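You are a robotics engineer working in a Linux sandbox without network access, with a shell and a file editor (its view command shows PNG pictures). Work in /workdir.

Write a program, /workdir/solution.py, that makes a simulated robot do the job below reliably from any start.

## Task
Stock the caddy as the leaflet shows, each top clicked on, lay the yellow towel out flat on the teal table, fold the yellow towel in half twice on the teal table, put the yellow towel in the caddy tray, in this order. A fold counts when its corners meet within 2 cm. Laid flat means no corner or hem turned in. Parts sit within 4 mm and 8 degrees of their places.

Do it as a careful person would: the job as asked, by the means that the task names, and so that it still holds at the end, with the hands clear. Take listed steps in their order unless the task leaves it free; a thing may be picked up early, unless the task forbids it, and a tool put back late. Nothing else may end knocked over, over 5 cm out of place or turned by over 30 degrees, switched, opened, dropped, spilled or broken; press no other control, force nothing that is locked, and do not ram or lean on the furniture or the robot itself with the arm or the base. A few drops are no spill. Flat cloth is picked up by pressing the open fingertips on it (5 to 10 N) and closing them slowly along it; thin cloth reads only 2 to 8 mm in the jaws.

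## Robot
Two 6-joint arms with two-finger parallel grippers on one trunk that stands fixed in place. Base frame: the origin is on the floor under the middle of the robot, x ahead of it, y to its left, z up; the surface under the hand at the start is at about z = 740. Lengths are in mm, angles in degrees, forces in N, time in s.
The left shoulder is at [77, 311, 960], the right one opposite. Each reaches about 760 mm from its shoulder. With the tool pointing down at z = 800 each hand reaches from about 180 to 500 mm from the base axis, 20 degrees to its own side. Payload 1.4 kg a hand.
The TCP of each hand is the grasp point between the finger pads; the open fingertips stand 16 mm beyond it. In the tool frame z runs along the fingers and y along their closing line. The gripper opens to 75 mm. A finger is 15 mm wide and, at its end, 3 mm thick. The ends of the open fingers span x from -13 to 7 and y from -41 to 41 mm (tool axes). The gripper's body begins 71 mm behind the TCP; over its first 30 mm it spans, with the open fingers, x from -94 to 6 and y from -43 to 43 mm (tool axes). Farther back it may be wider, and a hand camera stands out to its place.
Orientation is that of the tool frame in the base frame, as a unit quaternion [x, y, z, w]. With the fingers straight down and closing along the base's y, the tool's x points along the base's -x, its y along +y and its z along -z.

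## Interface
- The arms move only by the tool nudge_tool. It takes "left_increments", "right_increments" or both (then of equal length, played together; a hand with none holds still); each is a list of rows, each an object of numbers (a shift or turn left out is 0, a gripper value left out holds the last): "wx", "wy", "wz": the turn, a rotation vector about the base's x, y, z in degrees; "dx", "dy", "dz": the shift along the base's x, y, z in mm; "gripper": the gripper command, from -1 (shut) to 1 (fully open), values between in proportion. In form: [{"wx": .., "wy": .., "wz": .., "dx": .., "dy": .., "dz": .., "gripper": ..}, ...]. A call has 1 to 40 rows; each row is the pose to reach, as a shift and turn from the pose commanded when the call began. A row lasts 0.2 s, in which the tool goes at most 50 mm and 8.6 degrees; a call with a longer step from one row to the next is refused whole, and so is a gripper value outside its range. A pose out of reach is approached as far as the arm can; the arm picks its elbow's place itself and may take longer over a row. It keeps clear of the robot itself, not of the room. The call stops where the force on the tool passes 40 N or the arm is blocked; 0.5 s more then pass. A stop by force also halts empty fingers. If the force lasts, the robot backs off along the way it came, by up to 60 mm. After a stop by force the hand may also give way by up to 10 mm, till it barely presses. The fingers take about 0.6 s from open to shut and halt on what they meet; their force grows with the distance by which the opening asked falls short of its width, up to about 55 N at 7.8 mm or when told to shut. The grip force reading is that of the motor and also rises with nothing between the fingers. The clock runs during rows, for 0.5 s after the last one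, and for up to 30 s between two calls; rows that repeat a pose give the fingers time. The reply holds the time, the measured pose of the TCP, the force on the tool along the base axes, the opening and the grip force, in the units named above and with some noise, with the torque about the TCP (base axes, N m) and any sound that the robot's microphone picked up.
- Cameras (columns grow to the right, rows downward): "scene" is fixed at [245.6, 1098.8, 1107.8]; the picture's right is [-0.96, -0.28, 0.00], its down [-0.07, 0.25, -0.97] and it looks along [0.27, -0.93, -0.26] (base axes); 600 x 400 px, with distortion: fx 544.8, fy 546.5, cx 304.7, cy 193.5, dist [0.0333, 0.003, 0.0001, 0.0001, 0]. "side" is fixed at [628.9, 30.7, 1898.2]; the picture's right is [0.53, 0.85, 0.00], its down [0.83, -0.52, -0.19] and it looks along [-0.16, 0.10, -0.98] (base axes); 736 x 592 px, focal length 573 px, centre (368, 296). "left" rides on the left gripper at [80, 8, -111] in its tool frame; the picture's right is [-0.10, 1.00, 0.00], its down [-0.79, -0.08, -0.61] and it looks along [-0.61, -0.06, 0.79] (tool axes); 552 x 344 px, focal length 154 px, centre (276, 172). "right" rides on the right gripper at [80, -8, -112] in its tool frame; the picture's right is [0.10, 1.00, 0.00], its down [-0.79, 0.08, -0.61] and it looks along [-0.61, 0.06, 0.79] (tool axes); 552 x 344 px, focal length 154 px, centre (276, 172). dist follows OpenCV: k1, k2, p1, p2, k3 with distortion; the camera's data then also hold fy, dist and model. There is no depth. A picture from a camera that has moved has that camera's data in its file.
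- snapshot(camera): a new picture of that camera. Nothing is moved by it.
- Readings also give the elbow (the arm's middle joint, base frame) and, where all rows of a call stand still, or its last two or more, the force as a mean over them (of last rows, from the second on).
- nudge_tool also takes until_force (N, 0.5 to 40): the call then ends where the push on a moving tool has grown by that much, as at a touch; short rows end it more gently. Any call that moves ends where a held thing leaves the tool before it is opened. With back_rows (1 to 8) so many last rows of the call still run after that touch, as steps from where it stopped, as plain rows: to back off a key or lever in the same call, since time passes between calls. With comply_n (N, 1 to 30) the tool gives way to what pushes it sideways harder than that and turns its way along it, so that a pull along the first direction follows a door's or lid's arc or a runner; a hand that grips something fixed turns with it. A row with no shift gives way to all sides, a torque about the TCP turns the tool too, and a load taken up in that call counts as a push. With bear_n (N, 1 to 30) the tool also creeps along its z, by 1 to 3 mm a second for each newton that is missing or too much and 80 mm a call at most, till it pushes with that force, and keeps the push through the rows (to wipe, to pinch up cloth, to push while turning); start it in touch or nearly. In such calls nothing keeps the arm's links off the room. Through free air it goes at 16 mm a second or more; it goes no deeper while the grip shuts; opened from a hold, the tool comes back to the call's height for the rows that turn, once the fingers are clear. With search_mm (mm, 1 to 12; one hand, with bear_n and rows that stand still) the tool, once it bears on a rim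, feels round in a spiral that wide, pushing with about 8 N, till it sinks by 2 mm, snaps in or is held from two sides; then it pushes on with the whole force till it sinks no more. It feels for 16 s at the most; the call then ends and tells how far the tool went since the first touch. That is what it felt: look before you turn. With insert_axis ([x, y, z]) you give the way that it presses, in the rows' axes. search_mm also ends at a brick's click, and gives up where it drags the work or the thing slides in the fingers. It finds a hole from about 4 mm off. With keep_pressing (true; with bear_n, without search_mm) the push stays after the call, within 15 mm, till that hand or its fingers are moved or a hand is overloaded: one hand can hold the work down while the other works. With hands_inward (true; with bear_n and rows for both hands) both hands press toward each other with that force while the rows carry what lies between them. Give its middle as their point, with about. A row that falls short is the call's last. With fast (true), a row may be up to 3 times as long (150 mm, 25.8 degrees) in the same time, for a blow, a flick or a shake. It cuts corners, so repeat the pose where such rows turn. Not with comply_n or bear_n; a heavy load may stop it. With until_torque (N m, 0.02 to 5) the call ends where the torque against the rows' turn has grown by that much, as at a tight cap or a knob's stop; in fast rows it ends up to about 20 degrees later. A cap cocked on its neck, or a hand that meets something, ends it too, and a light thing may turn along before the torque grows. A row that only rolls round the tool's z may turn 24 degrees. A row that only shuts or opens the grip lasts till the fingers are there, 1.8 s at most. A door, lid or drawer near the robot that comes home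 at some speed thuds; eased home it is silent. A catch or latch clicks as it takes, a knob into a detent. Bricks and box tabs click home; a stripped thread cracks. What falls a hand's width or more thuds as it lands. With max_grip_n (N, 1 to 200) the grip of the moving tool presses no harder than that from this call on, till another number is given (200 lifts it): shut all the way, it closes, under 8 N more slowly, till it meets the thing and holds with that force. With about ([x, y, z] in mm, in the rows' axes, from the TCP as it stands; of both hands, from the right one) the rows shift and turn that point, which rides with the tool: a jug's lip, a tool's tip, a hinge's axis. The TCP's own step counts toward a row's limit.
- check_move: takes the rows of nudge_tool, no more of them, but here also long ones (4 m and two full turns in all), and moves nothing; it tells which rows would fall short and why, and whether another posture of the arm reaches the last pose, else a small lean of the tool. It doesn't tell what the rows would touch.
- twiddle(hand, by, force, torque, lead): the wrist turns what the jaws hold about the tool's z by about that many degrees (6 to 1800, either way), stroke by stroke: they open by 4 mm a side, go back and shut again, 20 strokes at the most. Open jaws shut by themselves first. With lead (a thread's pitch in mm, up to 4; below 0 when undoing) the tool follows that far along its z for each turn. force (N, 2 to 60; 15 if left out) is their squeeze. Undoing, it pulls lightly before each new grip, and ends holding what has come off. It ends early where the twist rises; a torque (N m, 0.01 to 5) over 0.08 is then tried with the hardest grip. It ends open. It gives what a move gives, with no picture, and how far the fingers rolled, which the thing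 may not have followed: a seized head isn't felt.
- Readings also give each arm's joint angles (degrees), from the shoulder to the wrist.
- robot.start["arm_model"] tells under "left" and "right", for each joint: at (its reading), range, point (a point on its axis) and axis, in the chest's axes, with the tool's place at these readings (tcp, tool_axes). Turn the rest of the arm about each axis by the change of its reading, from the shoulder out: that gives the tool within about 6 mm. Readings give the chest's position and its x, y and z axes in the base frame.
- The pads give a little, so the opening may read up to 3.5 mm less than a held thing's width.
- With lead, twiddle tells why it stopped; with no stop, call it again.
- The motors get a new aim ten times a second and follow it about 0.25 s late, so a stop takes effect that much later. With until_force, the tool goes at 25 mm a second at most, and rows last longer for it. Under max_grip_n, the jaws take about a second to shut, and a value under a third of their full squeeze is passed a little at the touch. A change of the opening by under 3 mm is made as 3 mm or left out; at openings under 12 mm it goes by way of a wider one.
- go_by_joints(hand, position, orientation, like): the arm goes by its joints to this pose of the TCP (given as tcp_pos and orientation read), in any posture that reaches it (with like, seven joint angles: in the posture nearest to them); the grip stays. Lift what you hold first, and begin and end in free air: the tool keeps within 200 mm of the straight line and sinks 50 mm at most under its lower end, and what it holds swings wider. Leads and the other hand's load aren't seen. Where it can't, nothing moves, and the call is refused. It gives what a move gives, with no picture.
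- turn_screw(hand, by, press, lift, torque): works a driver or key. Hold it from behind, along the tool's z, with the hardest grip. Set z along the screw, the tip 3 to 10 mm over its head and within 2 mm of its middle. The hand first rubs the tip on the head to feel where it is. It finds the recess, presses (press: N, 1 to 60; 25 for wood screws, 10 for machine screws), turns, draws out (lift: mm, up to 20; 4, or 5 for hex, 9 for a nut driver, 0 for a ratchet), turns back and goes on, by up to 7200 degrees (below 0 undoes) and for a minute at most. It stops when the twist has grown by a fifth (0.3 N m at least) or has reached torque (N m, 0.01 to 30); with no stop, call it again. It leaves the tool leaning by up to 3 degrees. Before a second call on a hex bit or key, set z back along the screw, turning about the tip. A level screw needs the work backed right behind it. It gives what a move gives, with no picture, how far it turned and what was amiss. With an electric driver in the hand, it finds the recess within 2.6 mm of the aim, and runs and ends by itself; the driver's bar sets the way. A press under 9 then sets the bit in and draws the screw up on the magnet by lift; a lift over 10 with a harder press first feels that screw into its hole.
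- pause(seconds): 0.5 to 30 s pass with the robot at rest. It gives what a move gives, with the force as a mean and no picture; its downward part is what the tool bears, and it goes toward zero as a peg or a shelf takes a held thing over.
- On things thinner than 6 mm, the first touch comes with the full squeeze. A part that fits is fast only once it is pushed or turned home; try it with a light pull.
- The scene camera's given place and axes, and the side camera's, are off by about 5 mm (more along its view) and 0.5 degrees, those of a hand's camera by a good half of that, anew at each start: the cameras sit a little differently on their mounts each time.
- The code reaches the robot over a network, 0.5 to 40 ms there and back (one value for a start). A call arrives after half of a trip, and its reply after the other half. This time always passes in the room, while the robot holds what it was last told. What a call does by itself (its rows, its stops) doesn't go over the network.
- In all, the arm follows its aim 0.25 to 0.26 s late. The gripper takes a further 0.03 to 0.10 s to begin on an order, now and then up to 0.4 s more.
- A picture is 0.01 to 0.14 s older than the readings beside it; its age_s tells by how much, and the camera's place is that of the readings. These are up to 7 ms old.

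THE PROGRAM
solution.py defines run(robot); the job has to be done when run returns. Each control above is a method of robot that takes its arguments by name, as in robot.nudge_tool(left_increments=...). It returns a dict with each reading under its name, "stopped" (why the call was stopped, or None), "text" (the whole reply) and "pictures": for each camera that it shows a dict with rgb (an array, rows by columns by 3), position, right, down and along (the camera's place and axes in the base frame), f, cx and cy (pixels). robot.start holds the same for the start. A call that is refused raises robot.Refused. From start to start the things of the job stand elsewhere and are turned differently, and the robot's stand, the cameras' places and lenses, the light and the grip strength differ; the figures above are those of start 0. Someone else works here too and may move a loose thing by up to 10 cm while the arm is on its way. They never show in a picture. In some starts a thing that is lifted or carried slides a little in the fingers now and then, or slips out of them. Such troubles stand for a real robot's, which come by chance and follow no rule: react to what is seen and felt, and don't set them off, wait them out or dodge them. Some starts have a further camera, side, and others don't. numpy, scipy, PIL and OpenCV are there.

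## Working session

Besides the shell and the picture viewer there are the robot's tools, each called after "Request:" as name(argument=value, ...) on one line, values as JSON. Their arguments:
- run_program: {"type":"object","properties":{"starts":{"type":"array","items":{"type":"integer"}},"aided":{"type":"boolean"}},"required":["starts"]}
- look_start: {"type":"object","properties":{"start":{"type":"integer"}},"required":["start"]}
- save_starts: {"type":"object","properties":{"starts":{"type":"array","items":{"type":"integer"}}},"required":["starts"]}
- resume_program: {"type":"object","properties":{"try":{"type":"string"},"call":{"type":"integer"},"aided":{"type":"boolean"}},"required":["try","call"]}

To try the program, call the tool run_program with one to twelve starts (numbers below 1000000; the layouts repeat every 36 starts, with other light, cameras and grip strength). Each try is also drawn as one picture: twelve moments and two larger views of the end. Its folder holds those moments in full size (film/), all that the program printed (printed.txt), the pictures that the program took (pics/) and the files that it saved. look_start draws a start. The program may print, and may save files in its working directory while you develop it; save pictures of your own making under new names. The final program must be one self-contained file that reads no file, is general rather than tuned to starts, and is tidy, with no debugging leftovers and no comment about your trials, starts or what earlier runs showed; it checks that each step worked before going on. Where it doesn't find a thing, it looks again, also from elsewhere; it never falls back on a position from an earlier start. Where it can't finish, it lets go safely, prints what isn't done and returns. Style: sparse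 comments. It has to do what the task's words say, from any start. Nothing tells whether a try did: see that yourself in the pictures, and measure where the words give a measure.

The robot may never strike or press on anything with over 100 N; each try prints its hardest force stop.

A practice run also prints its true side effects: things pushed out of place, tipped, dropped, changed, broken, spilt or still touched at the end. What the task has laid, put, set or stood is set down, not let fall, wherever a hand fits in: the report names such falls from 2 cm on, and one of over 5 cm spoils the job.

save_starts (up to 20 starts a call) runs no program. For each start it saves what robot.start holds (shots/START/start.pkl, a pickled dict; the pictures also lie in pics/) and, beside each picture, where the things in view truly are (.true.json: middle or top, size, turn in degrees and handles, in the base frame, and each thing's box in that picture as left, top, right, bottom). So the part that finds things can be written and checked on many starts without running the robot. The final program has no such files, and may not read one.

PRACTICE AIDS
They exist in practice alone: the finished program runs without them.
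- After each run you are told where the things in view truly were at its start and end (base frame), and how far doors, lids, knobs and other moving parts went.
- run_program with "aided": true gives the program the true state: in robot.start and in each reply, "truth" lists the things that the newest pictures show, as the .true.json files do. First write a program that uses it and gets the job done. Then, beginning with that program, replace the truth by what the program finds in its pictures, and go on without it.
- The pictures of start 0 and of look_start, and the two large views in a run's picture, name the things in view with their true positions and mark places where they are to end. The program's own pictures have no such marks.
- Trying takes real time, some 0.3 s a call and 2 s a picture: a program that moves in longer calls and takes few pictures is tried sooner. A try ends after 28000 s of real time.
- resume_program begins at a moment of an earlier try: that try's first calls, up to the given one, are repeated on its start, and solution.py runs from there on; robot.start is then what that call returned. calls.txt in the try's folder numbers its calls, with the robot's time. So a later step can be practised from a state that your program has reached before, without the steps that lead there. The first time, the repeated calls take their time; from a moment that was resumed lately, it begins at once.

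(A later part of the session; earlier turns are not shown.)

```bash
cd /workdir && cat runs/040_start352/notes.txt | cut -c1-260; cat src/g_stock.py
```

```text
[21 28s 85r] survey caddy [480.4 353.6   0. ] off [10.4 -1.4  0. ] leaflet [365. 390.   0.] {'bottle': array([530.3, 114.6]), 'tin': array([532. ,  38.3]), 'applicator': array([708.6, 159.1]), 'cap': array([363.5, 128.1]), 'lid': array([657. ,  65.8]), 'grip':
[21 28s 85r] checkpoint bottle
[21 28s 85r] direct bottle [np.float64(inf), np.float64(inf)]
[21 28s 87r] relay bottle left [530.3 114.6] [365.  -5.] None 0.97 0.97
[24 47s 114r] look bottle 0.75 [-0.1  0.1] true-est [-0.9 -0.1  0. ] tilt 0
[26 49s 117r] look bottle 0.79 [0.  0.1] true-est [-1.  -0.2  0. ] tilt 0
[29 53s 124r] shut bottle 38.50 [-0.3 -0.  -2.7]
[30 53s 125r] held [11.8 -0.1 50.7] true-est [-1.9  0.5  0. ] tilt 0
[34 60s 140r] aim [ -2.9   0.5 -28.3] true-est [-0.1  4.1 -1.3] tilt 1
[35 62s 145r] set down [ 0.9 -0.3  0.8]
[36 67s 151r] checkpoint bottle
[36 67s 151r] direct bottle [inf, inf, inf, inf, inf]
[36 67s 153r] relay bottle right [365.  -5.] [365.8 -50. ] None 1.00 1.00
[39 77s 169r] look bottle 0.81 [0.3 0.6] true-est [0.5 3.  0. ] tilt 0
[41 78s 174r] look bottle 0.69 [-0.   0.1] true-est [-0.   1.5  0. ] tilt 0
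[43 81s 178r] shut bottle 38.60 [-0.3  0.1 -1.3]
[44 81s 179r] held [-1.5  0.3 53.1] true-est [0.4 1.1 0. ] tilt 0
[47 84s 185r] aim [ -1.8  -1.2 -23.2] true-est [-0.3  1.5 -0.2] tilt 0
[48 86s 189r] set down [1.6 1.3 1.2]
[49 90s 194r] checkpoint bottle
[49 90s 195r] direct bottle [np.float64(inf), inf, inf, inf, inf]
[49 90s 196r] relay bottle right [365.8 -50. ] [366.1  -5. ] None 1.00 1.00
[51 93s 202r] look bottle 0.85 [0.3 0.6] true-est [0.2 1.1 0. ] tilt 0
[53 95s 206r] look bottle 0.81 [ 0. -0.] true-est [-0.1  1.1  0. ] tilt 0
[55 98s 210r] shut bottle 38.60 [-0.1 -0.2 -2.3]
[56 98s 211r] held [-1.2  0.3 52.2] true-est [-0.1  1.2  0. ] tilt 0
[59 101s 217r] aim [ -2.1  -3.4 -25.3] true-est [0.  0.3 0.7] tilt 1
[60 103s 222r] set down [ 0.7  0.8 -0.5]
[61 107s 228r] checkpoint bottle
[61 107s 228r] direct bottle [inf, inf, inf, inf, inf]
[61 107s 230r] relay bottle right [366.1  -5. ] [366.1 -50. ] None 1.00 1.00
[63 110s 235r] look bottle 0.82 [0.4 0.5] true-est [0.8 1.2 0. ] tilt 0
[65 112s 238r] look bottle 0.74 [-0.  -0.1] true-est [0.9 0.7 0. ] tilt 0
[67 115s 243r] shut bottle 38.70 [-1.4 -1.3 -2.9]
[68 115s 244r] held [-3.4  0.3 51.4] true-est [0.8 1.8 0. ] tilt 0
[71 118s 249r] aim [ -0.5  -1.6 -22.1] true-est [-0.4  1.  -0.1] tilt 1
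[72 120s 253r] set down [1.5 1.6 1.5]
[73 124s 260r] checkpoint bottle
[73 124s 260r] direct bottle [np.float64(inf), inf, inf, inf, inf]
[73 124s 261r] relay bottle right [366.1 -50. ] [366.  -5.] None 1.00 1.00
[75 127s 267r] look bottle 0.82 [0.5 0.9] true-est [0.6 1.7 0. ] tilt 0
[77 129s 270r] look bottle 0.70 [0.1 0. ] true-est [0.1 1.3 0. ] tilt 0
[80 133s 276r] shut bottle 38.60 [ 0.2  0.3 -2. ]
[81 133s 277r] held [-1.1  0.6 52.6] true-est [0.1 1.3 0. ] tilt 0
[84 136s 284r] aim [ -1.9  -2.  -25. ] true-est [0.2 0.6 1. ] tilt 1
[85 138s 289r] set down [ 0.6  1.4 -0.8]
[86 142s 295r] checkpoint bottle
[86 142s 295r] direct bottle [inf, inf, inf, inf, inf]
[86 142s 297r] relay bottle right [366.  -5.] [365.9 -50. ] None 1.00 1.00
[88 145s 301r] look bottle 0.85 [0.3 0.7] true-est [0.8 1.9 0. ] tilt 0
[90 147s 305r] look bottle 0.79 [ 0.  -0.1] true-est [0.4 1.3 0. ] tilt 0
[92 150s 310r] shut bottle 38.60 [-0.8 -0.4 -1.6]
[93 150s 312r] held [-2.2  0.3 52.7] true-est [0.5 1.2 0. ] tilt 0
[96 152s 318r] aim [  0.4  -0.8 -22. ] true-est [-0.3  1.7 -0. ] tilt 0
[97 155s 322r] set down [3.  1.8 1.2]
[98 159s 328r] checkpoint bottle
[98 159s 328r] direct bottle [np.float64(inf), inf, inf, inf, inf]
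[98 159s 329r] relay bottle right [365.9 -50. ] [365.9  -5. ] None 1.00 1.00
[100 162s 333r] look bottle 0.83 [0.9 0.8] true-est [1.3 1.8 0. ] tilt 0
[102 163s 337r] look bottle 0.76 [-0.  -0.1] true-est [0.6 1.6 0. ] tilt 0
[104 166s 341r] shut bottle 38.60 [-0.1 -0.4 -1. ]
[105 166s 342r] held [-1.5  0.4 53.4] true-est [-0.4  1.8  0. ] tilt 0
[108 168s 349r] aim [ -3.5  -2.4 -24. ] true-est [-0.4  0.2  0. ] tilt 1
[109 171s 353r] set down [-0.4  0.6 -0.5]
[110 174s 359r] checkpoint bottle
[110 174s 359r] direct bottle [inf, inf, inf, inf, inf]
[110 174s 360r] relay bottle right [365.9  -5. ] [365.9 -50. ] None 1.00 1.00
[112 177s 364r] look bottle 0.80 [-0.   0.6] true-est [0.2 1.  0. ] tilt 0
[114 179s 369r] look bottle 0.80 [-0. -0.] true-est [0.9 1.2 0. ] tilt 0
[116 182s 374r] shut bottle 38.60 [-1.2 -1.  -2.6]
[117 182s 375r] held [-3.   0.2 51.8] true-est [-0.   1.2  0. ] tilt 0
[120 184s 381r] aim [  0.4  -2.2 -22.5] true-est [-1.4  1.3  0.5] tilt 1
[121 186s 385r] set down [1.8 1.3 0.5]
[122 190s 391r] checkpoint bottle
[122 190s 391r] direct bottle [np.float64(inf), inf, inf, inf, inf]
[122 190s 393r] relay bottle right [365.9 -50. ] [365.9  -5. ] None 1.00 1.00
[124 194s 398r] look bottle 0.84 [0.2 0.7] true-est [1.  2.9 0. ] tilt 0
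[126 196s 402r] look bottle 0.86 [ 0. -0.] true-est [0.6 2.3 0. ] tilt 0
[128 199s 408r] shut bottle 38.60 [ 0.2 -1.  -0.7]
[129 199s 409r] held [-2.1  0.2 53.7] true-est [0.6 2.1 0. ] tilt 0
[132 201s 417r] aim [ -1.7  -2.  -25.2] true-est [0.4 0.6 0.8] tilt 1
[133 204s 421r] set down [ 0.6  0.9 -0.6]
[134 208s 428r] checkpoint bottle
[134 208s 428r] direct bottle [inf, inf, inf, inf, inf]
[134 208s 429r] relay bottle right [365.9  -5. ] [365.9 -50. ] None 1.00 1.00
[136 211s 435r] look bottle 0.80 [0.4 0.9] true-est [0.7 1.7 0. ] tilt 0
[138 212s 439r] look bottle 0.80 [-0. -0.] true-est [0.4 1.1 0. ] tilt 0
[140 215s 444r] shut bottle 38.60 [-0.6 -0.6 -1.1]
[141 215s 445r] held [-2.4  0.2 53. ] true-est [0.5 1.1 0. ] tilt 0
[144 218s 451r] aim [ -1.2  -0.8 -22.3] true-est [-1.1  1.8 -0.3] tilt 0
[145 220s 456r] set down [2.1 0.6 1.2]
[146 224s 462r] checkpoint bottle
[146 224s 462r] direct bottle [np.float64(inf), inf, inf, inf, inf]
[146 224s 464r] relay bottle right [365.9 -50. ] [365.9  -5. ] None 1.00 1.00
[148 227s 469r] look bottle 0.81 [0.3 0.4] true-est [0.8 1.2 0. ] tilt 0
[150 229s 473r] look bottle 0.77 [0.1 0.1] true-est [-0.1  1.4  0. ] tilt 0
[152 232s 478r] shut bottle 38.70 [-1.  -0.7 -1.6]
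[153 232s 479r] held [-3.   0.3 52.4] true-est [-0.1  2.4  0. ] tilt 0
[156 235s 486r] aim [ -3.1  -2.5 -25.4] true-est [0.  1.1 0.6] tilt 1
[157 237s 491r] set down [ 0.5  0.4 -0.3]
[158 240s 497r] checkpoint bottle
[158 240s 497r] direct bottle [inf, inf, inf, inf, inf]
[158 240s 498r] relay bottle right [365.9  -5. ] [365.8 -50. ] None 1.00 1.00
[160 243s 503r] look bottle 0.85 [0.3 0.6] true-est [0.8 1.  0. ] tilt 0
[162 245s 507r] look bottle 0.79 [ 0. -0.] true-est [0.8 1.  0. ] tilt 0
[164 248s 511r] shut bottle 38.60 [-1.1 -0.6 -1.4]
[165 248s 512r] held [-2.9  0.4 53. ] true-est [-0.1  1.9  0. ] tilt 0
[168 251s 519r] aim [ -0.9  -1.2 -23.2] true-est [ 0.2  0.3 -0.2] tilt 1
[169 253s 524r] set down [1.5 0.8 0.4]


class Stocker:
    """Puts the bottle, the applicator and the tin into their wells, and clicks each one's top on."""

    PAIRS = (("bottle", "cap"), ("applicator", "grip"), ("tin", "lid"))
    OVERLAP = {"cap": 13.5, "grip": 10.0, "lid": 10.0}
    HOVER = 15.0
    TILTS = (0, 15, 25, 32, 38, 43, 48, 51, 56, 60, 64, -12, -20, -26, -33, -40, -47)
    SHIFTS = [(0, 0), (0, 0)] + [1.8 * heading(angle) for angle in (0, 180, 90, 270)]

    def __init__(self, cell):
        self.cell, self.scene, self.rig = cell, cell.scene, cell.rig
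        self.blocked = []

    def run(self):
        for base, top in self.PAIRS:
            self.install(base, None)
            self.install(top, base)

    def goal(self, name, base):
        """Where the part's foot ends, and the height at which it meets the rim."""
        if base is None:
            well = self.scene.caddy.well(name)
            return at_height(well, Caddy.FLOOR + 3), well[2] + 1
        under = self.scene.parts[base]
        rim = under.origin[2] + under.kind.height
        return np.r_[under.xy, rim - self.OVERLAP[name]], rim

    def install(self, name, base):
        for _ in range(12):
            checkpoint(self, name)  #dev
            part = self.scene.parts.get(name) or self.cell.seek(name)
            plan = part.upright and self.plan_direct(part, base)
            if not plan:
                self.relay(part)
                continue
            arm, picking, placing = plan
            if self.pick(arm, part, picking) and self.seat(arm, name, base, placing):
                return
        raise Failure("the %s is not in its place" % name)

    def best_yaw(self, arm, part, tilt, opening, but, force=0.0, least=20.0):
        """The cheapest attitude with that tilt to the part's axis in which the arm can hold it, and its cost."""
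        obstacles, radial, options = self.scene.obstacles(part, *but), arm.radial(part.xy), []
        for turned in range(-90, 91, 15) if part.upright else wrap(part.toward - radial + np.array([0, 180])):
            R = part.axes @ attitude(radial + turned, tilt)
            p = part.grasp(R)
            room, hidden = clearance([(p, R)], opening, obstacles), max(165 - (p + R @ arm.model.mount)[0], 0)
            blocks = sum(hand is arm and norm(at - p) < 30 and norm(frame - R) < 0.15 for hand, at, frame in self.blocked)
            if room > 2.5:
                options.append((abs(turned) / 9 + 3 * max(12 - room, 0) ** 1.3 + hidden + 60 * blocks, turned, p, R))
        best = (np.inf, None)
        for cost, _, p, R in sorted(options, key=lambda option: option[:2]):
            if cost >= best[0]:
                break
            room = clearance([arm.model.command(p, R, -force * UP)], opening, [Trunk], table=False) if force else 99
            bend = min(arm.model.bend(p, R), arm.model.bend(p + 45 * UP, R) + 6)
            cost += 1.2 * max(52 - bend, 0) + 8 * max(14 - room, 0)
            if bend > least and room > 4 and cost < best[0]:
                best = (cost, R)
        return best

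    @staticmethod
    def gape(part):
        return min(2 * part.kind.radius + (22 if part.upright else 15), OPEN)

    def plan_direct(self, part, base):
        arm, foot, plans = self.cell.left, self.goal(part.name, base)[0], []
        for tilt in (0, 10, 20, 28, -10):
            first, picking = self.best_yaw(arm, part, tilt, self.gape(part), [], least=42)
            if picking is not None:
                second, placing = self.best_yaw(arm, Part(part.name, foot, foot[2] - TABLE), tilt, 2 * part.kind.radius + 9,
                                                [part, self.scene.parts.get(base)], 26 if base else 5)
                plans.append((first + second + 0.25 * abs(tilt), picking, placing))
        cost, picking, placing = min(plans, key=lambda plan: plan[0], default=(np.inf, None, None))
        note("direct", part.name, [round(plan[0], 1) for plan in plans])  #dev
        return (arm, picking, placing) if cost < np.inf else None

    def free_spots(self, part):
        """Places on the table with room round them that the left hand reaches nearly upright, the best first."""
        grid = Grid((self.cell.near_edge() + 55, -140), (560, 420), 15)
        room = np.min([thing.gap(grid.points(0)) for thing in self.scene.obstacles(part)], axis=0) - part.kind.radius
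        reach = norm(grid.xy - self.cell.left.model.base[:2], axis=2)
        cost = 2 * np.maximum(60 - room, 0) + np.maximum(reach - 430, 0) + 0.15 * norm(grid.xy - part.xy, axis=2)
        cost[(room < 22) | (reach < 240) | (reach > 540) | (norm(grid.xy - part.xy, axis=2) < 40)] = np.inf
        spots = []
        while len(spots) < 8 and cost.min() < np.inf:
            spots.append(grid.best(-cost)[0])
            cost[norm(grid.xy - spots[-1], axis=2) < 45] = np.inf
        return spots

    def plan_relay(self, part, spots, tilts):
        plans = []
        for arm, tilt in itertools.product(self.cell.arms, tilts):
            first, picking = self.best_yaw(arm, part, tilt, self.gape(part), [])
            for rank, spot in enumerate(spots if picking is not None else ()):
                second, placing = self.best_yaw(arm, spot, tilt, self.gape(spot), [part])
                if placing is not None:
                    plans.append((first + second + 0.4 * abs(tilt - tilts[0]) + 2 * rank, arm, picking, placing, spot))
                    break
        return min(plans, key=lambda plan: plan[0], default=None)

    def relay(self, part):
        """Stands a part that is awkward to reach, or has fallen over, on a better spot; or first turns it round."""
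        places, kind = self.free_spots(part), part.kind
        plan = self.plan_relay(part, [Part(part.name, xy) for xy in places], self.TILTS)
        if not plan and not part.upright:
            spots = [Part(part.name, xy - kind.height / 2 * heading(toward), kind.radius, toward, 90)
                     for xy in places for toward in self.cell.left.radial(xy) + np.array([180, 108])
                     if abs(wrap(toward - part.toward)) > 30]
            plan = self.plan_relay(part, spots, (90, 75, 105, 120, 132, -90, -105, -75, -60))
        if not plan:
            raise Failure("the %s is out of reach" % part.name)
        _, arm, picking, placing, spot = plan
        note("relay", part.name, arm.side, part.xy, spot.xy, spot.toward, -picking[2, 2], -placing[2, 2])  #dev
        if self.pick(arm, part, picking):
            self.set_down(arm, spot, placing)
        elif not self.scene.parts.get(part.name, part).upright:
            self.cell.seek(part.name)

    def still_there(self, arm, part):
        """Looks at the part; where it has been moved, finds it again."""
        view = arm.snap()
        self.scene.register(view)
        if not part.upright:
            return view, part
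        fresh = Part(part.name, part.xy)
        matched = fresh.refine([view])
        note("look", part.name, matched, fresh.xy - part.xy, self.cell.truth(part.name, fresh.origin, view))  #dev
        if matched > 0.45 and norm(fresh.xy - part.xy) < 4:
            self.cell.take_in(arm, view)
            return view, fresh
        del self.scene.parts[part.name]
        self.cell.take_in(arm, view)
        self.scene.parts[part.name] = part
        if not self.cell.spot(part.name, [view], self.cell.table_grid(part.xy)):
            self.cell.seek(part.name)
        return None, None

    def pick(self, arm, part, R):
        kind, opening = part.kind, self.gape(part)
        above = max(45, kind.height - kind.tips + 12)
        p = part.grasp(R)
        hover = arm.within_reach(p + above * UP, R, bend=14)
        if hover is None or self.cell.go(arm, hover, R, opening):
            self.blocked.append((arm, p, R))
            return False
        if not self.still_there(arm, part)[0]:
            return False
        p = part.grasp(R)
        arm.trust_readings()
        stopped = arm.move(Step(p + 25 * UP, R, pace=25), Step(p + 5 * UP, R, pace=12))
        if stopped:
            self.blocked.append((arm, p, R))
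        view, fresh = (None, None) if stopped else self.still_there(arm, part)
        if view is None:
            arm.move(Step(hover, R))
            return False
        p = arm.pose()[0] + fresh.grasp(R) - view.tool()[0]
        arm.trust_readings()
        arm.move(Step(p, R, 2 * kind.radius + 8, rows=2), rest=0)
        arm.settle(p, R, 1.5, 1)
        arm.move(Step(p, R, 2 * kind.radius - 4, rows=3), Step(p, R, 0.0), rest=2)
        note("shut", part.name, arm.width, arm.pose()[0] - p)  #dev
        if not -6 < arm.width - 2 * kind.radius < 3:
            arm.move(Step(p, R, OPEN, rows=3), Step(hover, R, pace=25))
            return False
        view = arm.snap()
        self.scene.register(view)
        if part.upright:
            fresh.refine([view])
        arm.held = Held(fresh, view)
        note("held", arm.held.origin, self.cell.truth(part.name, fresh.origin, view))  #dev
        del self.scene.parts[part.name]
        arm.move(Step(p + 15 * UP, R, pace=10), rest=0)
        return self.keeps(arm)

    def keeps(self, arm):
        """Whether the part is still in the jaws; if not, finds it again."""
        held = arm.held
        if -6 < arm.width - 2 * held.kind.radius < 3:
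            return True
        note("LOST", held.name, arm.width)  #dev
        p, R = arm.pose()
        arm.held, self.scene.parts[held.name] = None, Part(held.name, p)
        arm.move(Step(p + 30 * UP, R, OPEN, rows=3))
        self.cell.seek(held.name)
        return False

    def carry(self, arm, foot, R, but=()):
        for _ in range(3):
            stopped = self.cell.go(arm, foot - R @ arm.held.origin, R, but=but)
            if not self.keeps(arm):
                return False
            if not stopped:
                return True
        raise Failure("the %s hand is blocked" % arm.side)

    def release(self, arm, p, R):
        kind, arm.held = arm.held.kind, None
        arm.move(Step(p, R, rows=2), Step(p, R, 2 * kind.radius - 2, rows=1), Step(p, R, 2 * kind.radius + 9, rows=4),
                 Step(p, R), Step(p + (kind.height - kind.tips + 10) * UP, R, pace=12), rest=0)

    def set_down(self, arm, spot, R):
        if not self.carry(arm, spot.origin + (self.HOVER + 5) * UP, R):
            return
        view = arm.snap()
        arm.held.follow(view)
        p, R = self.aim(arm, view, spot.origin, spot.axes[:, 2])[:2]
        arm.trust_readings()
        arm.move(Step(p + 6 * UP, R, pace=6), Step(p - 4 * UP, R, pace=3))
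        note("set down", arm.pose()[0] - p)  #dev
        arm.trust_readings()
        self.release(arm, arm.pose()[0] + 2 * UP, R)
        self.scene.parts[spot.name] = spot

    def put_aside(self, arm):
        """Stands the held part on the table, to take a new hold of it."""
        held = arm.held
        tool = arm.pose()
        part, tilt = Part(held.name, held.pose(tool)[0]), np.degrees(np.arccos(-tool[1][2, 2]))
        for spot in (Part(held.name, xy) for xy in self.free_spots(part)):
            R = self.best_yaw(arm, spot, tilt, self.gape(spot), [])[1]
            if R is not None:
                return self.set_down(arm, spot, R)
        raise Failure("there is no room to put the %s down" % held.name)

    def aim(self, arm, view, foot, axis=UP):
        """The tool's pose that puts the held part on that spot with that axis, and how far it is off to the side."""
        (p, R), seen = arm.pose(), view.tool()
        origin, axes = arm.held.pose(seen)
        note("aim", (foot - origin), self.cell.truth(arm.held.name, origin, view, True))  #dev
        swing = turn(np.cross(axes[:, 2], axis))
        return p + foot - seen[0] - swing @ (origin - seen[0]), swing @ R, norm((foot - origin)[:2])

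    def line_up(self, arm, name, base, R, shift, arrived):
        """Lowers the held part by stages to just over its seat. Returns the tool's pose at the seat, and its depth."""
        gaps, checked = [10, 7, 5, 4], arrived
        while True:
            foot, rim = self.goal(name, base)
            if not arrived and not self.carry(arm, np.r_[foot[:2], rim + self.HOVER], R, [self.scene.parts.get(base)]):
                return None
            view = self.cell.look(arm)
            if not checked and not self.cell.check_caddy(arm, view):
                checked = True
                continue
            if not arm.held.follow(view):
                return self.put_aside(arm)
            foot, rim = self.goal(name, base)
            p, R, off = self.aim(arm, view, foot + np.r_[shift, 0])
            if not gaps or (len(gaps) < 3 and off < 1):
                return p, R, rim - foot[2]
            arrived = checked = True
            arm.trust_readings()
            arm.move(Step(p + (rim - foot[2] + gaps.pop(0)) * UP, R, pace=5))
            if not self.keeps(arm):
                return None

    def press(self, arm, p, R):
        """Pushes harder and harder till the top snaps on."""
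        for force in range(6, 31, 4):
            if "snap" in self.rig.heard or arm.move(Step(p, R, force=-force * UP, rows=3)):
                break
            note("push", force, arm.pose()[0] - p, arm.force, self.rig.heard)  #dev
        arm.move(Step(p, R, rows=3), rest=0)
        return "snap" in self.rig.heard

    def seat(self, arm, name, base, R):
        for attempt, shift in enumerate(self.SHIFTS):
            lined = self.line_up(arm, name, base, R, shift, attempt > 0)
            if lined is None:
                return False
            (p, R, depth), self.rig.heard = lined, ""
            arm.trust_readings()
            arm.move(Step(p - UP, R, pace=2.5))
            note("peck", shift, arm.pose()[0] - p, "depth", depth, arm.force)  #dev
            if not self.keeps(arm):
                return False
            if arm.pose()[0][2] > p[2] + depth - 4 and attempt >= (name != "grip"):
                self.rig.call("nudge_tool", left_increments=[{}] * 3, bear_n=10, search_mm=3, insert_axis=[0, 0, -1])
                arm.trust_readings()
                note("search", arm.pose()[0] - p, arm.force, self.rig.heard, self.rig.readings["text"].splitlines()[-3:])  #dev
            at = arm.pose()[0]
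            if at[2] < p[2] + depth - 4 and (base is None or self.press(arm, at, R)):
                self.release(arm, at, R)
                return self.confirm(arm, name, base)
            arm.move(Step(p + (depth + self.HOVER + 3) * UP, R, pace=6))
        self.put_aside(arm)
        return False

    def confirm(self, arm, name, base):
        """Looks whether the part sits in its place."""
        foot, (p, R) = self.goal(name, base)[0], arm.pose()
        height = foot[2] - TABLE if base else Caddy.FLOOR
        arm.move(Step(p + 15 * UP, R, 65))
        self.scene.caddy.filled.add(name)
        view, part = self.cell.look(arm), Part(name, foot, height)
        part.refine([view], (3, 2, 2))
        off = part.xy - foot[:2]
        note("placed", name, off, part.likeness(view, self.scene.caddy), self.cell.truth(name, part.origin, view))  #dev
        part = self.scene.parts[name] = Part(name, foot[:2] + off * min(0.6, 0.8 / (norm(off) + 1e-6)), height)
        if part.likeness(view, self.scene.caddy) < 0.5 and norm(self.cell.seek(name).origin - part.origin) > 8:
            self.scene.caddy.filled.discard(name)
            return False
        self.scene.parts[name] = part
        return True
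```

```bash
cd /workdir && cat src/c_scene.py src/f_look.py; ls runs/040_start352 | head -40
```

```text
TOWARD_TEAL = np.array([-1.0, 0.5, 0.5])


class Landmark:
    """Something at rest on the table, with a place (x, y, yaw) that the pictures refine."""

    SPREAD = np.array([40.0, 40.0, 1e-4])

    def __init__(self, xy, yaw=0.0):
        self.pose = np.array([xy[0], xy[1], yaw], float)
        self.first = self.pose.copy()

    @property
    def xy(self):
        return self.pose[:2].copy()

    def world(self, local):
        return np.asarray(local, float) @ turn([0, 0, self.pose[2]]).T + at_height(self.pose, 0)

    def local(self, points):
        return (points - at_height(self.pose, 0)) @ turn([0, 0, self.pose[2]])

    def slope(self, points, gradient):
        return np.c_[gradient[:, :2], (gradient * np.cross(UP, points - at_height(self.pose, 0))).sum(1)]

    def border(self, view):
        """Points, tangents and trust along the thing's border with the teal top."""
        return np.zeros((0, 3)), np.zeros((0, 3)), np.zeros(0)

    def match(self, view, span):
        """Model points in sight, their normals, the edges found there and the trust in each."""
        points, tangents, trust = self.border(view)
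        seen = view.sees(points)
        points, trust, (at, normals) = points[seen], trust[seen], view.across(points[seen], tangents[seen])
        found, size = find_edges(view.rgb, at, normals, span, TOWARD_TEAL)
        good = (size > 8) & (sample(view.teal, found + 2.5 * normals) > 0.5)
        good &= sample(view.clear, found - 3 * normals) > 0.9
        return points, normals, found, trust * good * self.accepts(view, found - 2 * normals)

    def accepts(self, view, inside):
        return sample(view.teal, inside) < 0.5


class TableEdge(Landmark):
    def __init__(self, xy, outward, length):
        super().__init__(xy)
        self.outward, self.length = np.array([*outward, 0.0]), length

    def border(self, view):
        along = np.cross(self.outward, UP)
        points = self.world(line(-along * self.length / 2, along * self.length / 2, int(self.length / 20)))
        above = (self.world(np.zeros(3)) - view.p) @ self.outward > 15
        points = points[above & (norm(points - view.p, axis=1) < 750)]
        return points, np.tile(along, (len(points), 1)), np.full(len(points), 0.5)


class Caddy(Landmark):
    SPREAD = np.array([40.0, 40.0, np.radians(3)])
    HALF = np.array([113.0, 148.0])
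    WALL, BLOCK, FLOOR = 28.5, 23.7, 8.0
    TRAY = (0, 35, FLOOR)
    WELLS = {"bottle": (72, -113, 20.8), "applicator": (0, -113, 24.8), "tin": (-72, -113, 26.8)}

    def __init__(self, xy, yaw=0.0):
        super().__init__(xy, yaw)
        self.filled = set()

    def well(self, name):
        return self.world([*self.WELLS[name][:2], self.BLOCK])

    def border(self, view):
        (x, y), eye, pieces = self.HALF, self.local(view.p)[:2], []
        for a, b, top in (((x, y), (-x, y), self.WALL), ((-x, y), (-x, -72), self.WALL),
                          ((-x, -84), (-x, -y), self.BLOCK), ((-x, -y), (x, -y), self.BLOCK),
                          ((x, -y), (x, -84), self.BLOCK), ((x, -72), (x, y), self.WALL)):
            along, count = unit(np.subtract(b, a)), int(norm(np.subtract(b, a)) / 10)
            height = 0.0 if (eye - a) @ [along[1], -along[0]] > 0 else top
            pieces.append((line((*a, height), (*b, height), count, 0.04), np.tile([*along, 0], (count, 1)),
                           np.full(count, 1.0 if height else 0.3)))
        points, tangents, trust = (np.concatenate(column) for column in zip(*pieces))
        return self.world(points), tangents @ turn([0, 0, self.pose[2]]).T, trust

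    def accepts(self, view, inside):
        return sample(view.wood, inside) > 0.5

    def gap(self, points):
        local = self.local(points)
        block = (np.abs(local) - [*self.HALF, self.BLOCK + 1]).max(-1)
        aside = np.abs(local - self.TRAY)[..., :2].max(-1)
        solid = np.minimum(block, np.maximum(aside - 113, local[..., 2] - self.WALL - 1.5))
        return np.maximum(solid, np.minimum(102 - aside, local[..., 2] - self.FLOOR))

    def match(self, view, span):
        matches = [super().match(view, span)]
        for name, (_, _, radius) in self.WELLS.items():
            if span <= 3 and name not in self.filled and norm(self.well(name) - view.p) < 420:
                rim = rings([(radius, 0)], 24)
                rim = rim[view.sees(rim + self.well(name))]
                at, normals = view.across(rim + self.well(name), np.cross(UP, rim) / radius)
                found, size = find_edges(view.rgb, at, normals, span, np.full(3, 1 / 3))
                good = (size > 8) & (sample(view.wood, found + 2 * normals) > 0.5)
                matches.append((rim + self.well(name), normals, found, 1.0 * good))
        return tuple(np.concatenate(column) for column in zip(*matches))

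    def refine(self, views):
        for span in (8, 6, 4, 3, 2):
            H, g = np.diag([0.01, 0.01, 10.0]), np.zeros(3)
            for view in views:
                match = self.match(view, span)
                miss, weight, gradient, _ = equations(view, *match, 0.3 * span)
                J = self.slope(match[0], gradient)
                H, g = H + J.T @ (J * weight[:, None]), g + J.T @ (weight * miss)
            self.pose -= np.linalg.solve(H, g)
        self.first = self.pose.copy()

    @classmethod
    def search(cls, views, yaws=(0,)):
        grid = Grid((120, -400), (800, 800), 4)
        wood, teal = (grid.average(views, pick, 22)[0] for pick in (lambda v: v.wood, lambda v: v.teal))
        patch, found = grid.patch(220), []
        for yaw in yaws:
            beyond = (np.abs(patch @ np.array([heading(yaw), heading(yaw + 90)]).T) - cls.HALF).max(2)
            score = mean_under(wood - teal, beyond < 0) + 0.5 * mean_under(teal - wood, (beyond >= 0) & (beyond < 30))
            found.append((*grid.best(score), yaw))
        xy, score, yaw = max(found, key=lambda item: item[1])
        return cls(xy, np.radians(yaw)) if score > 0.25 else None


def support(view, match, within=1.2):
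    """How many of a match's points lie on an edge, and how many were in sight."""
    points, normals, found, trust = match
    miss = np.abs(((view.project(points) - found) * normals).sum(1))
    return int(((trust > 0) & (miss < within)).sum()), len(points)


def equations(view, points, normals, found, trust, scale=0.6):
    miss = ((view.project(points) - found) * normals).sum(1)
    gradient = view.gradient(points, normals)
    by_camera = np.c_[-gradient, np.cross(gradient, points - view.p)]
    return miss, trust / (scale ** 2 + miss ** 2), gradient, by_camera


class Scene:
    """What is known of the table, kept in step with the arms' calibration by a bundle adjustment."""

    def __init__(self, models):
        self.models, self.views, self.kept = list(models), [], 0
        self.caddy, self.edges, self.parts = None, {}, {}
        self.leaflet, self.towel = None, None
        self.columns, self.covariance = {}, None
        self.random = np.random.default_rng(0)

    def landmarks(self):
        return [self.caddy, *self.edges.values(), *(part for part in self.parts.values() if part.foot == 0)]

    def obstacles(self, *but):
        things = [Trunk, self.caddy, self.leaflet, self.towel, *self.parts.values()]
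        return [thing for thing in things if thing is not None and thing not in but]

    def doubt(self, view):
        """The covariance of the view's pose against the caddy."""
        if self.covariance is None:
            spread = view.slope * view.model.SPREAD
            return spread @ spread.T + np.diag([20.0, 20.0, 0, 0, 0, 0]) ** 2 + view.slack
        anchor = self.caddy if self.caddy in self.columns else self.views[0].marks[0][0]
        J = np.zeros((6, len(self.covariance)))
        J[:, self.columns[view.model]] = view.slope
        J[:2, self.columns[anchor]] = -np.eye(3)[:2]
        return J @ self.covariance @ J.T + view.slack

    def scatter(self, view, doubt):
        """Tries many poses for a view whose pose is still far off, and keeps the best."""
        points, tangents, _ = (np.concatenate(c) for c in zip(*(m.border(view) for m in self.landmarks())))
        seen = view.sees(points)
        if seen.sum() < 15:
            return
        normals, offsets = view.across(points[seen], tangents[seen])[1], points[seen] - view.p
        root, mean, spread = np.linalg.cholesky(doubt), np.zeros(6), 1.3 * np.eye(6)
        for sigma in (5, 4, 3, 2, 1.5, 1.2):
            teal, draws = blur(view.teal, sigma), mean + self.random.standard_normal((500, 6)) @ spread.T
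            moves = draws @ root.T
            frames = np.array([turn(move[3:]) @ view.R for move in moves])
            at = view.pixels((offsets - moves[:, None, :3]) @ frames)
            score = (sample(teal, at + 1.5 * sigma * normals) - sample(teal, at - 1.5 * sigma * normals)).sum(1)
            elite = draws[np.argsort(0.3 * (draws ** 2).sum(1) - score)[:30]]
            mean, spread = elite.mean(0), np.linalg.cholesky(1.5 * np.cov(elite.T) + 1e-3 * np.eye(6))
        view.play = root @ mean
        view.place()

    def register(self, view):
        """Finds the view's pose from the things in it, and leaves out those that aren't where they were."""
        doubt = 2 * self.doubt(view)
        blur_px = view.focal * np.sqrt(np.trace(doubt[3:, 3:]) + np.trace(doubt[:3, :3]) / 300 ** 2)
        if blur_px > 3.5:
            self.scatter(view, doubt)
        landmarks, firmness = self.landmarks(), np.linalg.inv(doubt)
        for span in (6, 4, 3, 3, 2, 2)[0 if blur_px > 3.5 else 2:]:
            matches = [landmark.match(view, span) for landmark in landmarks]
            joined = [np.concatenate(column) for column in zip(*matches)]
            for _ in range(2):
                miss, weight, _, J = equations(view, *joined, 0.3 * span)
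                view.play = view.play - np.linalg.solve(J.T @ (J * weight[:, None]) + firmness,
                                                        J.T @ (weight * miss) + firmness @ view.play)
                view.place()
        view.marks = []
        for landmark, match in zip(landmarks, matches):
            self.mark(view, landmark, match)

    @staticmethod
    def mark(view, landmark, match):
        hits, count = support(view, match)
        if hits >= max(6, 0.4 * count):
            good = match[3] > 0
            view.marks.append((landmark, landmark.local(match[0][good]), *(item[good] for item in match[1:])))

    def add(self, view):
        self.register(view)
        if view.marks:
            self.views.append(view)
            del self.views[self.kept:max(self.kept, len(self.views) - 24)]
            for old in self.views[:-9] if self.kept else ():
                old.forget()
            self.adjust()

    def adjust(self, rounds=2):
        landmarks = list({id(mark[0]): mark[0] for view in self.views for mark in view.marks}.values())
        blocks = ([(m, "errors", m.MEAN, np.diag(m.SPREAD ** -2.0)) for m in self.models]
                  + [(m, "pose", m.first, np.diag(m.SPREAD ** -2.0)) for m in landmarks]
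                  + [(v, "play", np.zeros(6), np.linalg.inv(v.slack)) for v in self.views])
        ends = np.cumsum([len(block[2]) for block in blocks])
        columns = {block[0]: np.arange(end - len(block[2]), end) for block, end in zip(blocks, ends)}
        for _ in range(rounds):
            H, g = np.zeros((ends[-1], ends[-1])), np.zeros(ends[-1])

            def include(where, J, weight, miss):
                H[np.ix_(where, where)] += J.T @ (J * weight[:, None])
                g[where] += J.T @ (weight * miss)

            for owner, name, mean, firmness in blocks:
                H[np.ix_(columns[owner], columns[owner])] += firmness
                g[columns[owner]] += firmness @ (getattr(owner, name) - mean)
            for model in self.models:
                if model.fingers is not None:
                    shift, axes = model.eye()
                    J = axes.T @ np.c_[-np.eye(3), np.cross(np.eye(3), shift).T]
                    include(columns[model][6:12], J, np.array([4.0, 4.0, 1.0]), -shift @ axes - model.fingers)
            for view in self.views:
                for landmark, local, normals, found, trust in view.marks:
                    points = landmark.world(local)
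                    miss, weight, gradient, J = equations(view, points, normals, found, trust)
                    include(np.r_[columns[view.model], columns[landmark], columns[view]],
                            np.c_[J @ view.slope, landmark.slope(points, gradient), J], weight, miss)
            scale = np.diag(H) ** -0.5
            covariance = scale[:, None] * np.linalg.inv(H * np.outer(scale, scale)) * scale
            step = covariance @ g
            for owner, name, _, _ in blocks:
                setattr(owner, name, getattr(owner, name) - step[columns[owner]])
            for view in self.views:
                view.place()
        self.columns, self.covariance = columns, covariance

    def find_table(self, views):
        """The near and the side edges of the teal top."""
        grid = Grid((40, -1100), (1000, 1100), 3)
        teal, seen = grid.average(views, lambda view: view.teal, 0, 0.02)

        def rise(axis, sign, part):
            inner, outer = np.roll(teal, -4 * sign, axis), np.roll(seen - teal, 4 * sign, axis)
            score = blur((inner * outer * part).sum(1 - axis)[:, None], 1.5)[12:-12, 0]
            return grid.low[axis] + grid.step * (12 + np.argmax(score)), score.max() * grid.step

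        near, length = rise(0, 1, grid.xy[..., 0] < self.caddy.xy[0])
        if length > 120:
            self.edges["near"] = TableEdge((near, self.caddy.xy[1] - 300), (-1, 0), 1300)
        for name, sign in (("right", 1), ("left", -1)):
            y, length = rise(1, sign, sign * (self.caddy.xy[1] - grid.xy[..., 1]) > 200)
            if length > 150:
                self.edges[name] = TableEdge((near + 330, y), (0, -sign), 600)


class Cell:
    """The robot and what it knows: looking, finding things and getting about."""

    # x, y, height, yaw, tilt and lean of the left hand and of the right hand.
    SURVEY = [((310, 300, 250, 0, 0, 0), (320, -290, 250, 0, 0, 0)),
              ((350, 390, 200, -45, 0, 15), (330, -80, 220, 60, 15, 0)),
              ((390, 270, 160, 70, 0, -25), (450, -60, 190, 20, 25, 5)),
              ((320, 190, 160, 25, -8, 10), (290, -130, 170, 105, 0, -15)),
              ((490, 130, 200, -15, 28, 0), (420, -230, 170, -50, -5, 25)),
              ((420, -10, 190, -45, 22, 0), (270, -380, 200, 50, 0, 0)),
              ((270, 130, 180, -95, -5, 10), (500, -300, 220, 30, 25, -15))]

    def __init__(self, robot):
        self.rig = Rig(robot)
        self.left, self.right = self.arms = self.rig.arms
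        self.scene = Scene(arm.model for arm in self.arms)

    def other(self, arm):
        return self.right if arm is self.left else self.left

    def survey(self):
        views = {arm: [View(arm.model, arm.q, arm.width, self.rig.robot.start["pictures"][arm.side])]
                 for arm in self.arms}
        for poses in self.SURVEY:
            self.rig.swing({arm: (at_height(pose, pose[2]), attitude(*pose[3:])) for arm, pose in zip(self.arms, poses)})
            for arm in self.arms:
                views[arm].append(arm.snap())
        scene, every = self.scene, views[self.left] + views[self.right]
        scene.caddy = Caddy.search(views[self.left]) or Caddy.search(every, range(-40, 50, 10))
        if scene.caddy is None:
            raise Failure("the caddy is not in sight")
        rim = scene.caddy.world(rings([(150, 25)]))
        for arm in self.arms:
            fit_fingers(views[arm])
            for view in sorted(views[arm], key=lambda view: -view.sees(rim).sum() / norm(view.p - rim.mean(0))):
                view.place()
                scene.add(view)
            for view in views[arm]:
                view.place()
                view.mask_hand()
            scene.find_table([view for view in every if view.marks])
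        scene.leaflet, scene.towel = Leaflet.search(every), Heap.search(every)
        for name in KINDS:
            self.spot(name, every, self.table_grid())
        for view in every:
            scene.register(view)
        scene.views = [view for view in every if view.marks]
        scene.kept = len(scene.views)
        scene.adjust(3)
        for view in every:
            view.forget()
        self.report("survey")  #dev

    def near_edge(self):
        edge = self.scene.edges.get("near")
        return edge.xy[0] if edge else self.scene.caddy.xy[0] - Caddy.HALF[0]

    def table_grid(self, around=None, reach=170):
        left = self.scene.edges["left"].xy[1] if "left" in self.scene.edges else 650.0
        low, high = np.array([self.near_edge(), -650.0]), np.array([self.near_edge() + 640, min(left, 650)])
        if around is not None:
            low, high = np.maximum(low, around - reach), np.minimum(high, around + reach)
        return Grid(low, high, 3)

    def only(self, name, views):
        """The views, blind where the other parts are."""
        clouds = [cloud for part in self.scene.parts.values() if part.name != name for cloud in part.clouds()]
        return [view.without(clouds) for view in views]

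    def spot(self, name, views, grid):
        scene = self.scene
        part = Part.search(name, self.only(name, views), grid, scene.obstacles(scene.parts.get(name), scene.towel, Trunk))
        if part:
            scene.parts[name] = part
        return part

    def look(self, arm):
        view = arm.snap()
        self.take_in(arm, view)
        return view

    def take_in(self, arm, view):
        clear = view.clear.copy()
        if arm.held:
            arm.held.cover(view, view.clear, 0, 3)
        self.scene.add(view)
        view.clear = clear

    def go(self, arm, p, R, opening=None, but=()):
        if norm((self.other(arm).pose()[0] - p)[:2]) < 400 or (self.other(arm).pose()[0][1] - p[1]) * arm.sign > -300:
            self.park(self.other(arm))
        arm.trust_readings()
        return arm.move(*arm.route(p, R, self.scene.obstacles(*but), opening))

    def routes(self, goals):
        """Routes of equal length for the hands, and how near they come to each other."""
        routes = {arm: arm.route(*goal, self.scene.obstacles(), OPEN) for arm, goal in goals.items()}
        count = max(map(len, routes.values()))
        routes = {arm: steps + steps[-1:] * (count - len(steps)) for arm, steps in routes.items()}
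        bodies = [[arm.model.body(step.p, step.R) for step in routes[arm]] if arm in routes
                  else [arm.model.body(*arm.pose())] * count for arm in self.arms]
        return routes, min(map(apart, *bodies))

    def go_together(self, goals):
        routes, room = self.routes(goals)
        if room < 25 + 35 * (len(goals) == 1):
            for arm in self.arms:
                self.park(arm)
            routes = self.routes(goals)[0]
        for arm in goals:
            arm.trust_readings()
        return self.rig.move(routes)

    def park(self, arm):
        p, R = at_height((250, 430 * arm.sign), 200), attitude(20 * arm.sign)
        if norm(arm.pose()[0] - p) > 30:
            arm.trust_readings()
            arm.move(*arm.route(p, R, self.scene.obstacles()))

    def vantage(self, arm, xy, distance, turned=0.0):
        """A free pose from which the arm's camera has the place in sight."""
        yaw = arm.radial(xy) + turned
        for tilt in (0, 10, 20, 30, 40, 50):
            R = attitude(yaw, tilt)
            p = at_height(xy, 0) - distance * R[:, 2]
            p[2] = max(p[2], TABLE + 135)
            if arm.model.reaches(p, R, 48) and clearance([(p, R)], OPEN, self.scene.obstacles()) > 15:
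                return p, R
        return None

    def nearest_arm(self, xy):
        return min(self.arms, key=lambda arm: norm(xy - arm.model.base[:2]))

    def seek(self, name):
        """Looks for a part round the place where it was last seen, and then all over the table."""
        old = self.scene.parts.get(name)
        last = self.scene.caddy.xy - [0, 280] if old is None else old.xy
        views = []
        for shift in ((0, 0), (-90, -110), (110, 100), (110, -110), (-90, 110), (40, -300), (240, 0), (-40, 330)):
            xy = np.maximum(last + shift, [self.near_edge() + 70, -600])
            arm = self.nearest_arm(xy)
            pose = self.vantage(arm, xy, 190)
            if pose:
                self.go(arm, *pose, OPEN)
                views.append(self.look(arm))
                part = self.spot(name, views, self.table_grid()) or self.spot(name, views[-1:], self.table_grid())
                if part:
                    return part
        return self.seek_fallen(name, views, self.table_grid(last, 320))

    def seek_fallen(self, name, views, grid):
        """Looks from several sides at the places that have most of the part's shade."""
        scene = self.scene
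        shade = grid.average(self.only(name, views), lambda view: view.shade(KINDS[name].side[0]), 30, 0.05)[0]
        score = mean_under(shade, disc(5)) * (scene.leaflet.gap(grid.points(0)) > 0 if scene.leaflet else 1)
        for _ in range(2):
            xy, views = grid.best(score)[0], []
            arm = self.nearest_arm(xy)
            for turned, shift in ((-60, -50), (0, 0), (60, 50)):
                pose = self.vantage(arm, xy - shift * heading(arm.radial(xy) + 90), 150, turned)
                if pose and not self.go(arm, *pose, OPEN):
                    views.append(self.look(arm))
            part = len(views) > 1 and Part.fallen(name, self.only(name, views), xy, scene.caddy)
            note("fallen at", xy, len(views), DEV.get('truth', {}).get(NAMES[name]))  #dev
            if part:
                scene.parts[name] = part
                return part
            score[norm(grid.xy - xy, axis=2) < 60] = 0
        raise Failure("the %s is not to be found" % name)

    def check_caddy(self, arm, view):
        """Whether the caddy is where it was; if not, finds it again."""
        view = view.without([cloud for part in self.scene.parts.values() for cloud in part.clouds()])
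        if arm.held:
            arm.held.cover(view, view.clear, 0, 3)
        hits, count = support(view, Landmark.match(self.scene.caddy, view, 3), 1.5)
        note("caddy support", hits, count)  #dev
        if count < 12 or hits > 0.35 * count:
            return True
        self.seek_caddy(arm)
        return False

    def recheck_caddy(self, view):
        """Finds the caddy in a view that doesn't show it where it was."""
        if all(mark[0] is not self.scene.caddy for mark in view.marks):
            note("caddy not marked")  #dev
            self.find_caddy([view])

    def find_caddy(self, views):
        scene, old = self.scene, self.scene.caddy
        caddy = Caddy.search(views, np.degrees(old.pose[2]) + np.arange(-30, 31, 3)) if views else None
        if caddy:
            caddy.filled, scene.caddy = old.filled, caddy
            caddy.refine(views)
            for part in scene.parts.values():
                if part.foot > 0:
                    part.pose[:2] = caddy.world(old.local(part.origin))[:2]
        return caddy

    def seek_caddy(self, arm):
        views = []
        for shift, turned in (((-30, -40), 0), ((-60, 60), -25), ((0, -140), 30)):
            pose = self.vantage(arm, self.scene.caddy.xy + shift, 240, turned)
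            if pose:
                self.go(arm, *pose)
                views.append(arm.snap())
        if not self.find_caddy(views):
            raise Failure("the caddy is not to be found")
        for view in views:
            self.take_in(arm, view)

    def withdraw(self):
        """Sets down what a hand still holds, and takes the hands clear."""
        for arm in self.arms:
            if arm.held or arm.asked < 20:
                p, R = arm.pose()
                arm.trust_readings()
                arm.move(Step(*tip_pose(p + tip_of(R), 0, R), pace=5), until_force=12)
                (p, R), arm.held = arm.pose(), None
                arm.move(Step(p, R, min(arm.width + 20, OPEN), rows=4), Step(p + 80 * UP, R, pace=15))
        for arm in self.arms:
            self.park(arm)
calls.pkl
calls.txt
film
film.png
notes.txt
pics
printed.txt
solution.py
state_0021.pkl
state_0036.pkl
state_0049.pkl
state_0061.pkl
state_0073.pkl
state_0086.pkl
state_0098.pkl
state_0110.pkl
state_0122.pkl
state_0134.pkl
state_0146.pkl
state_0158.pkl
```

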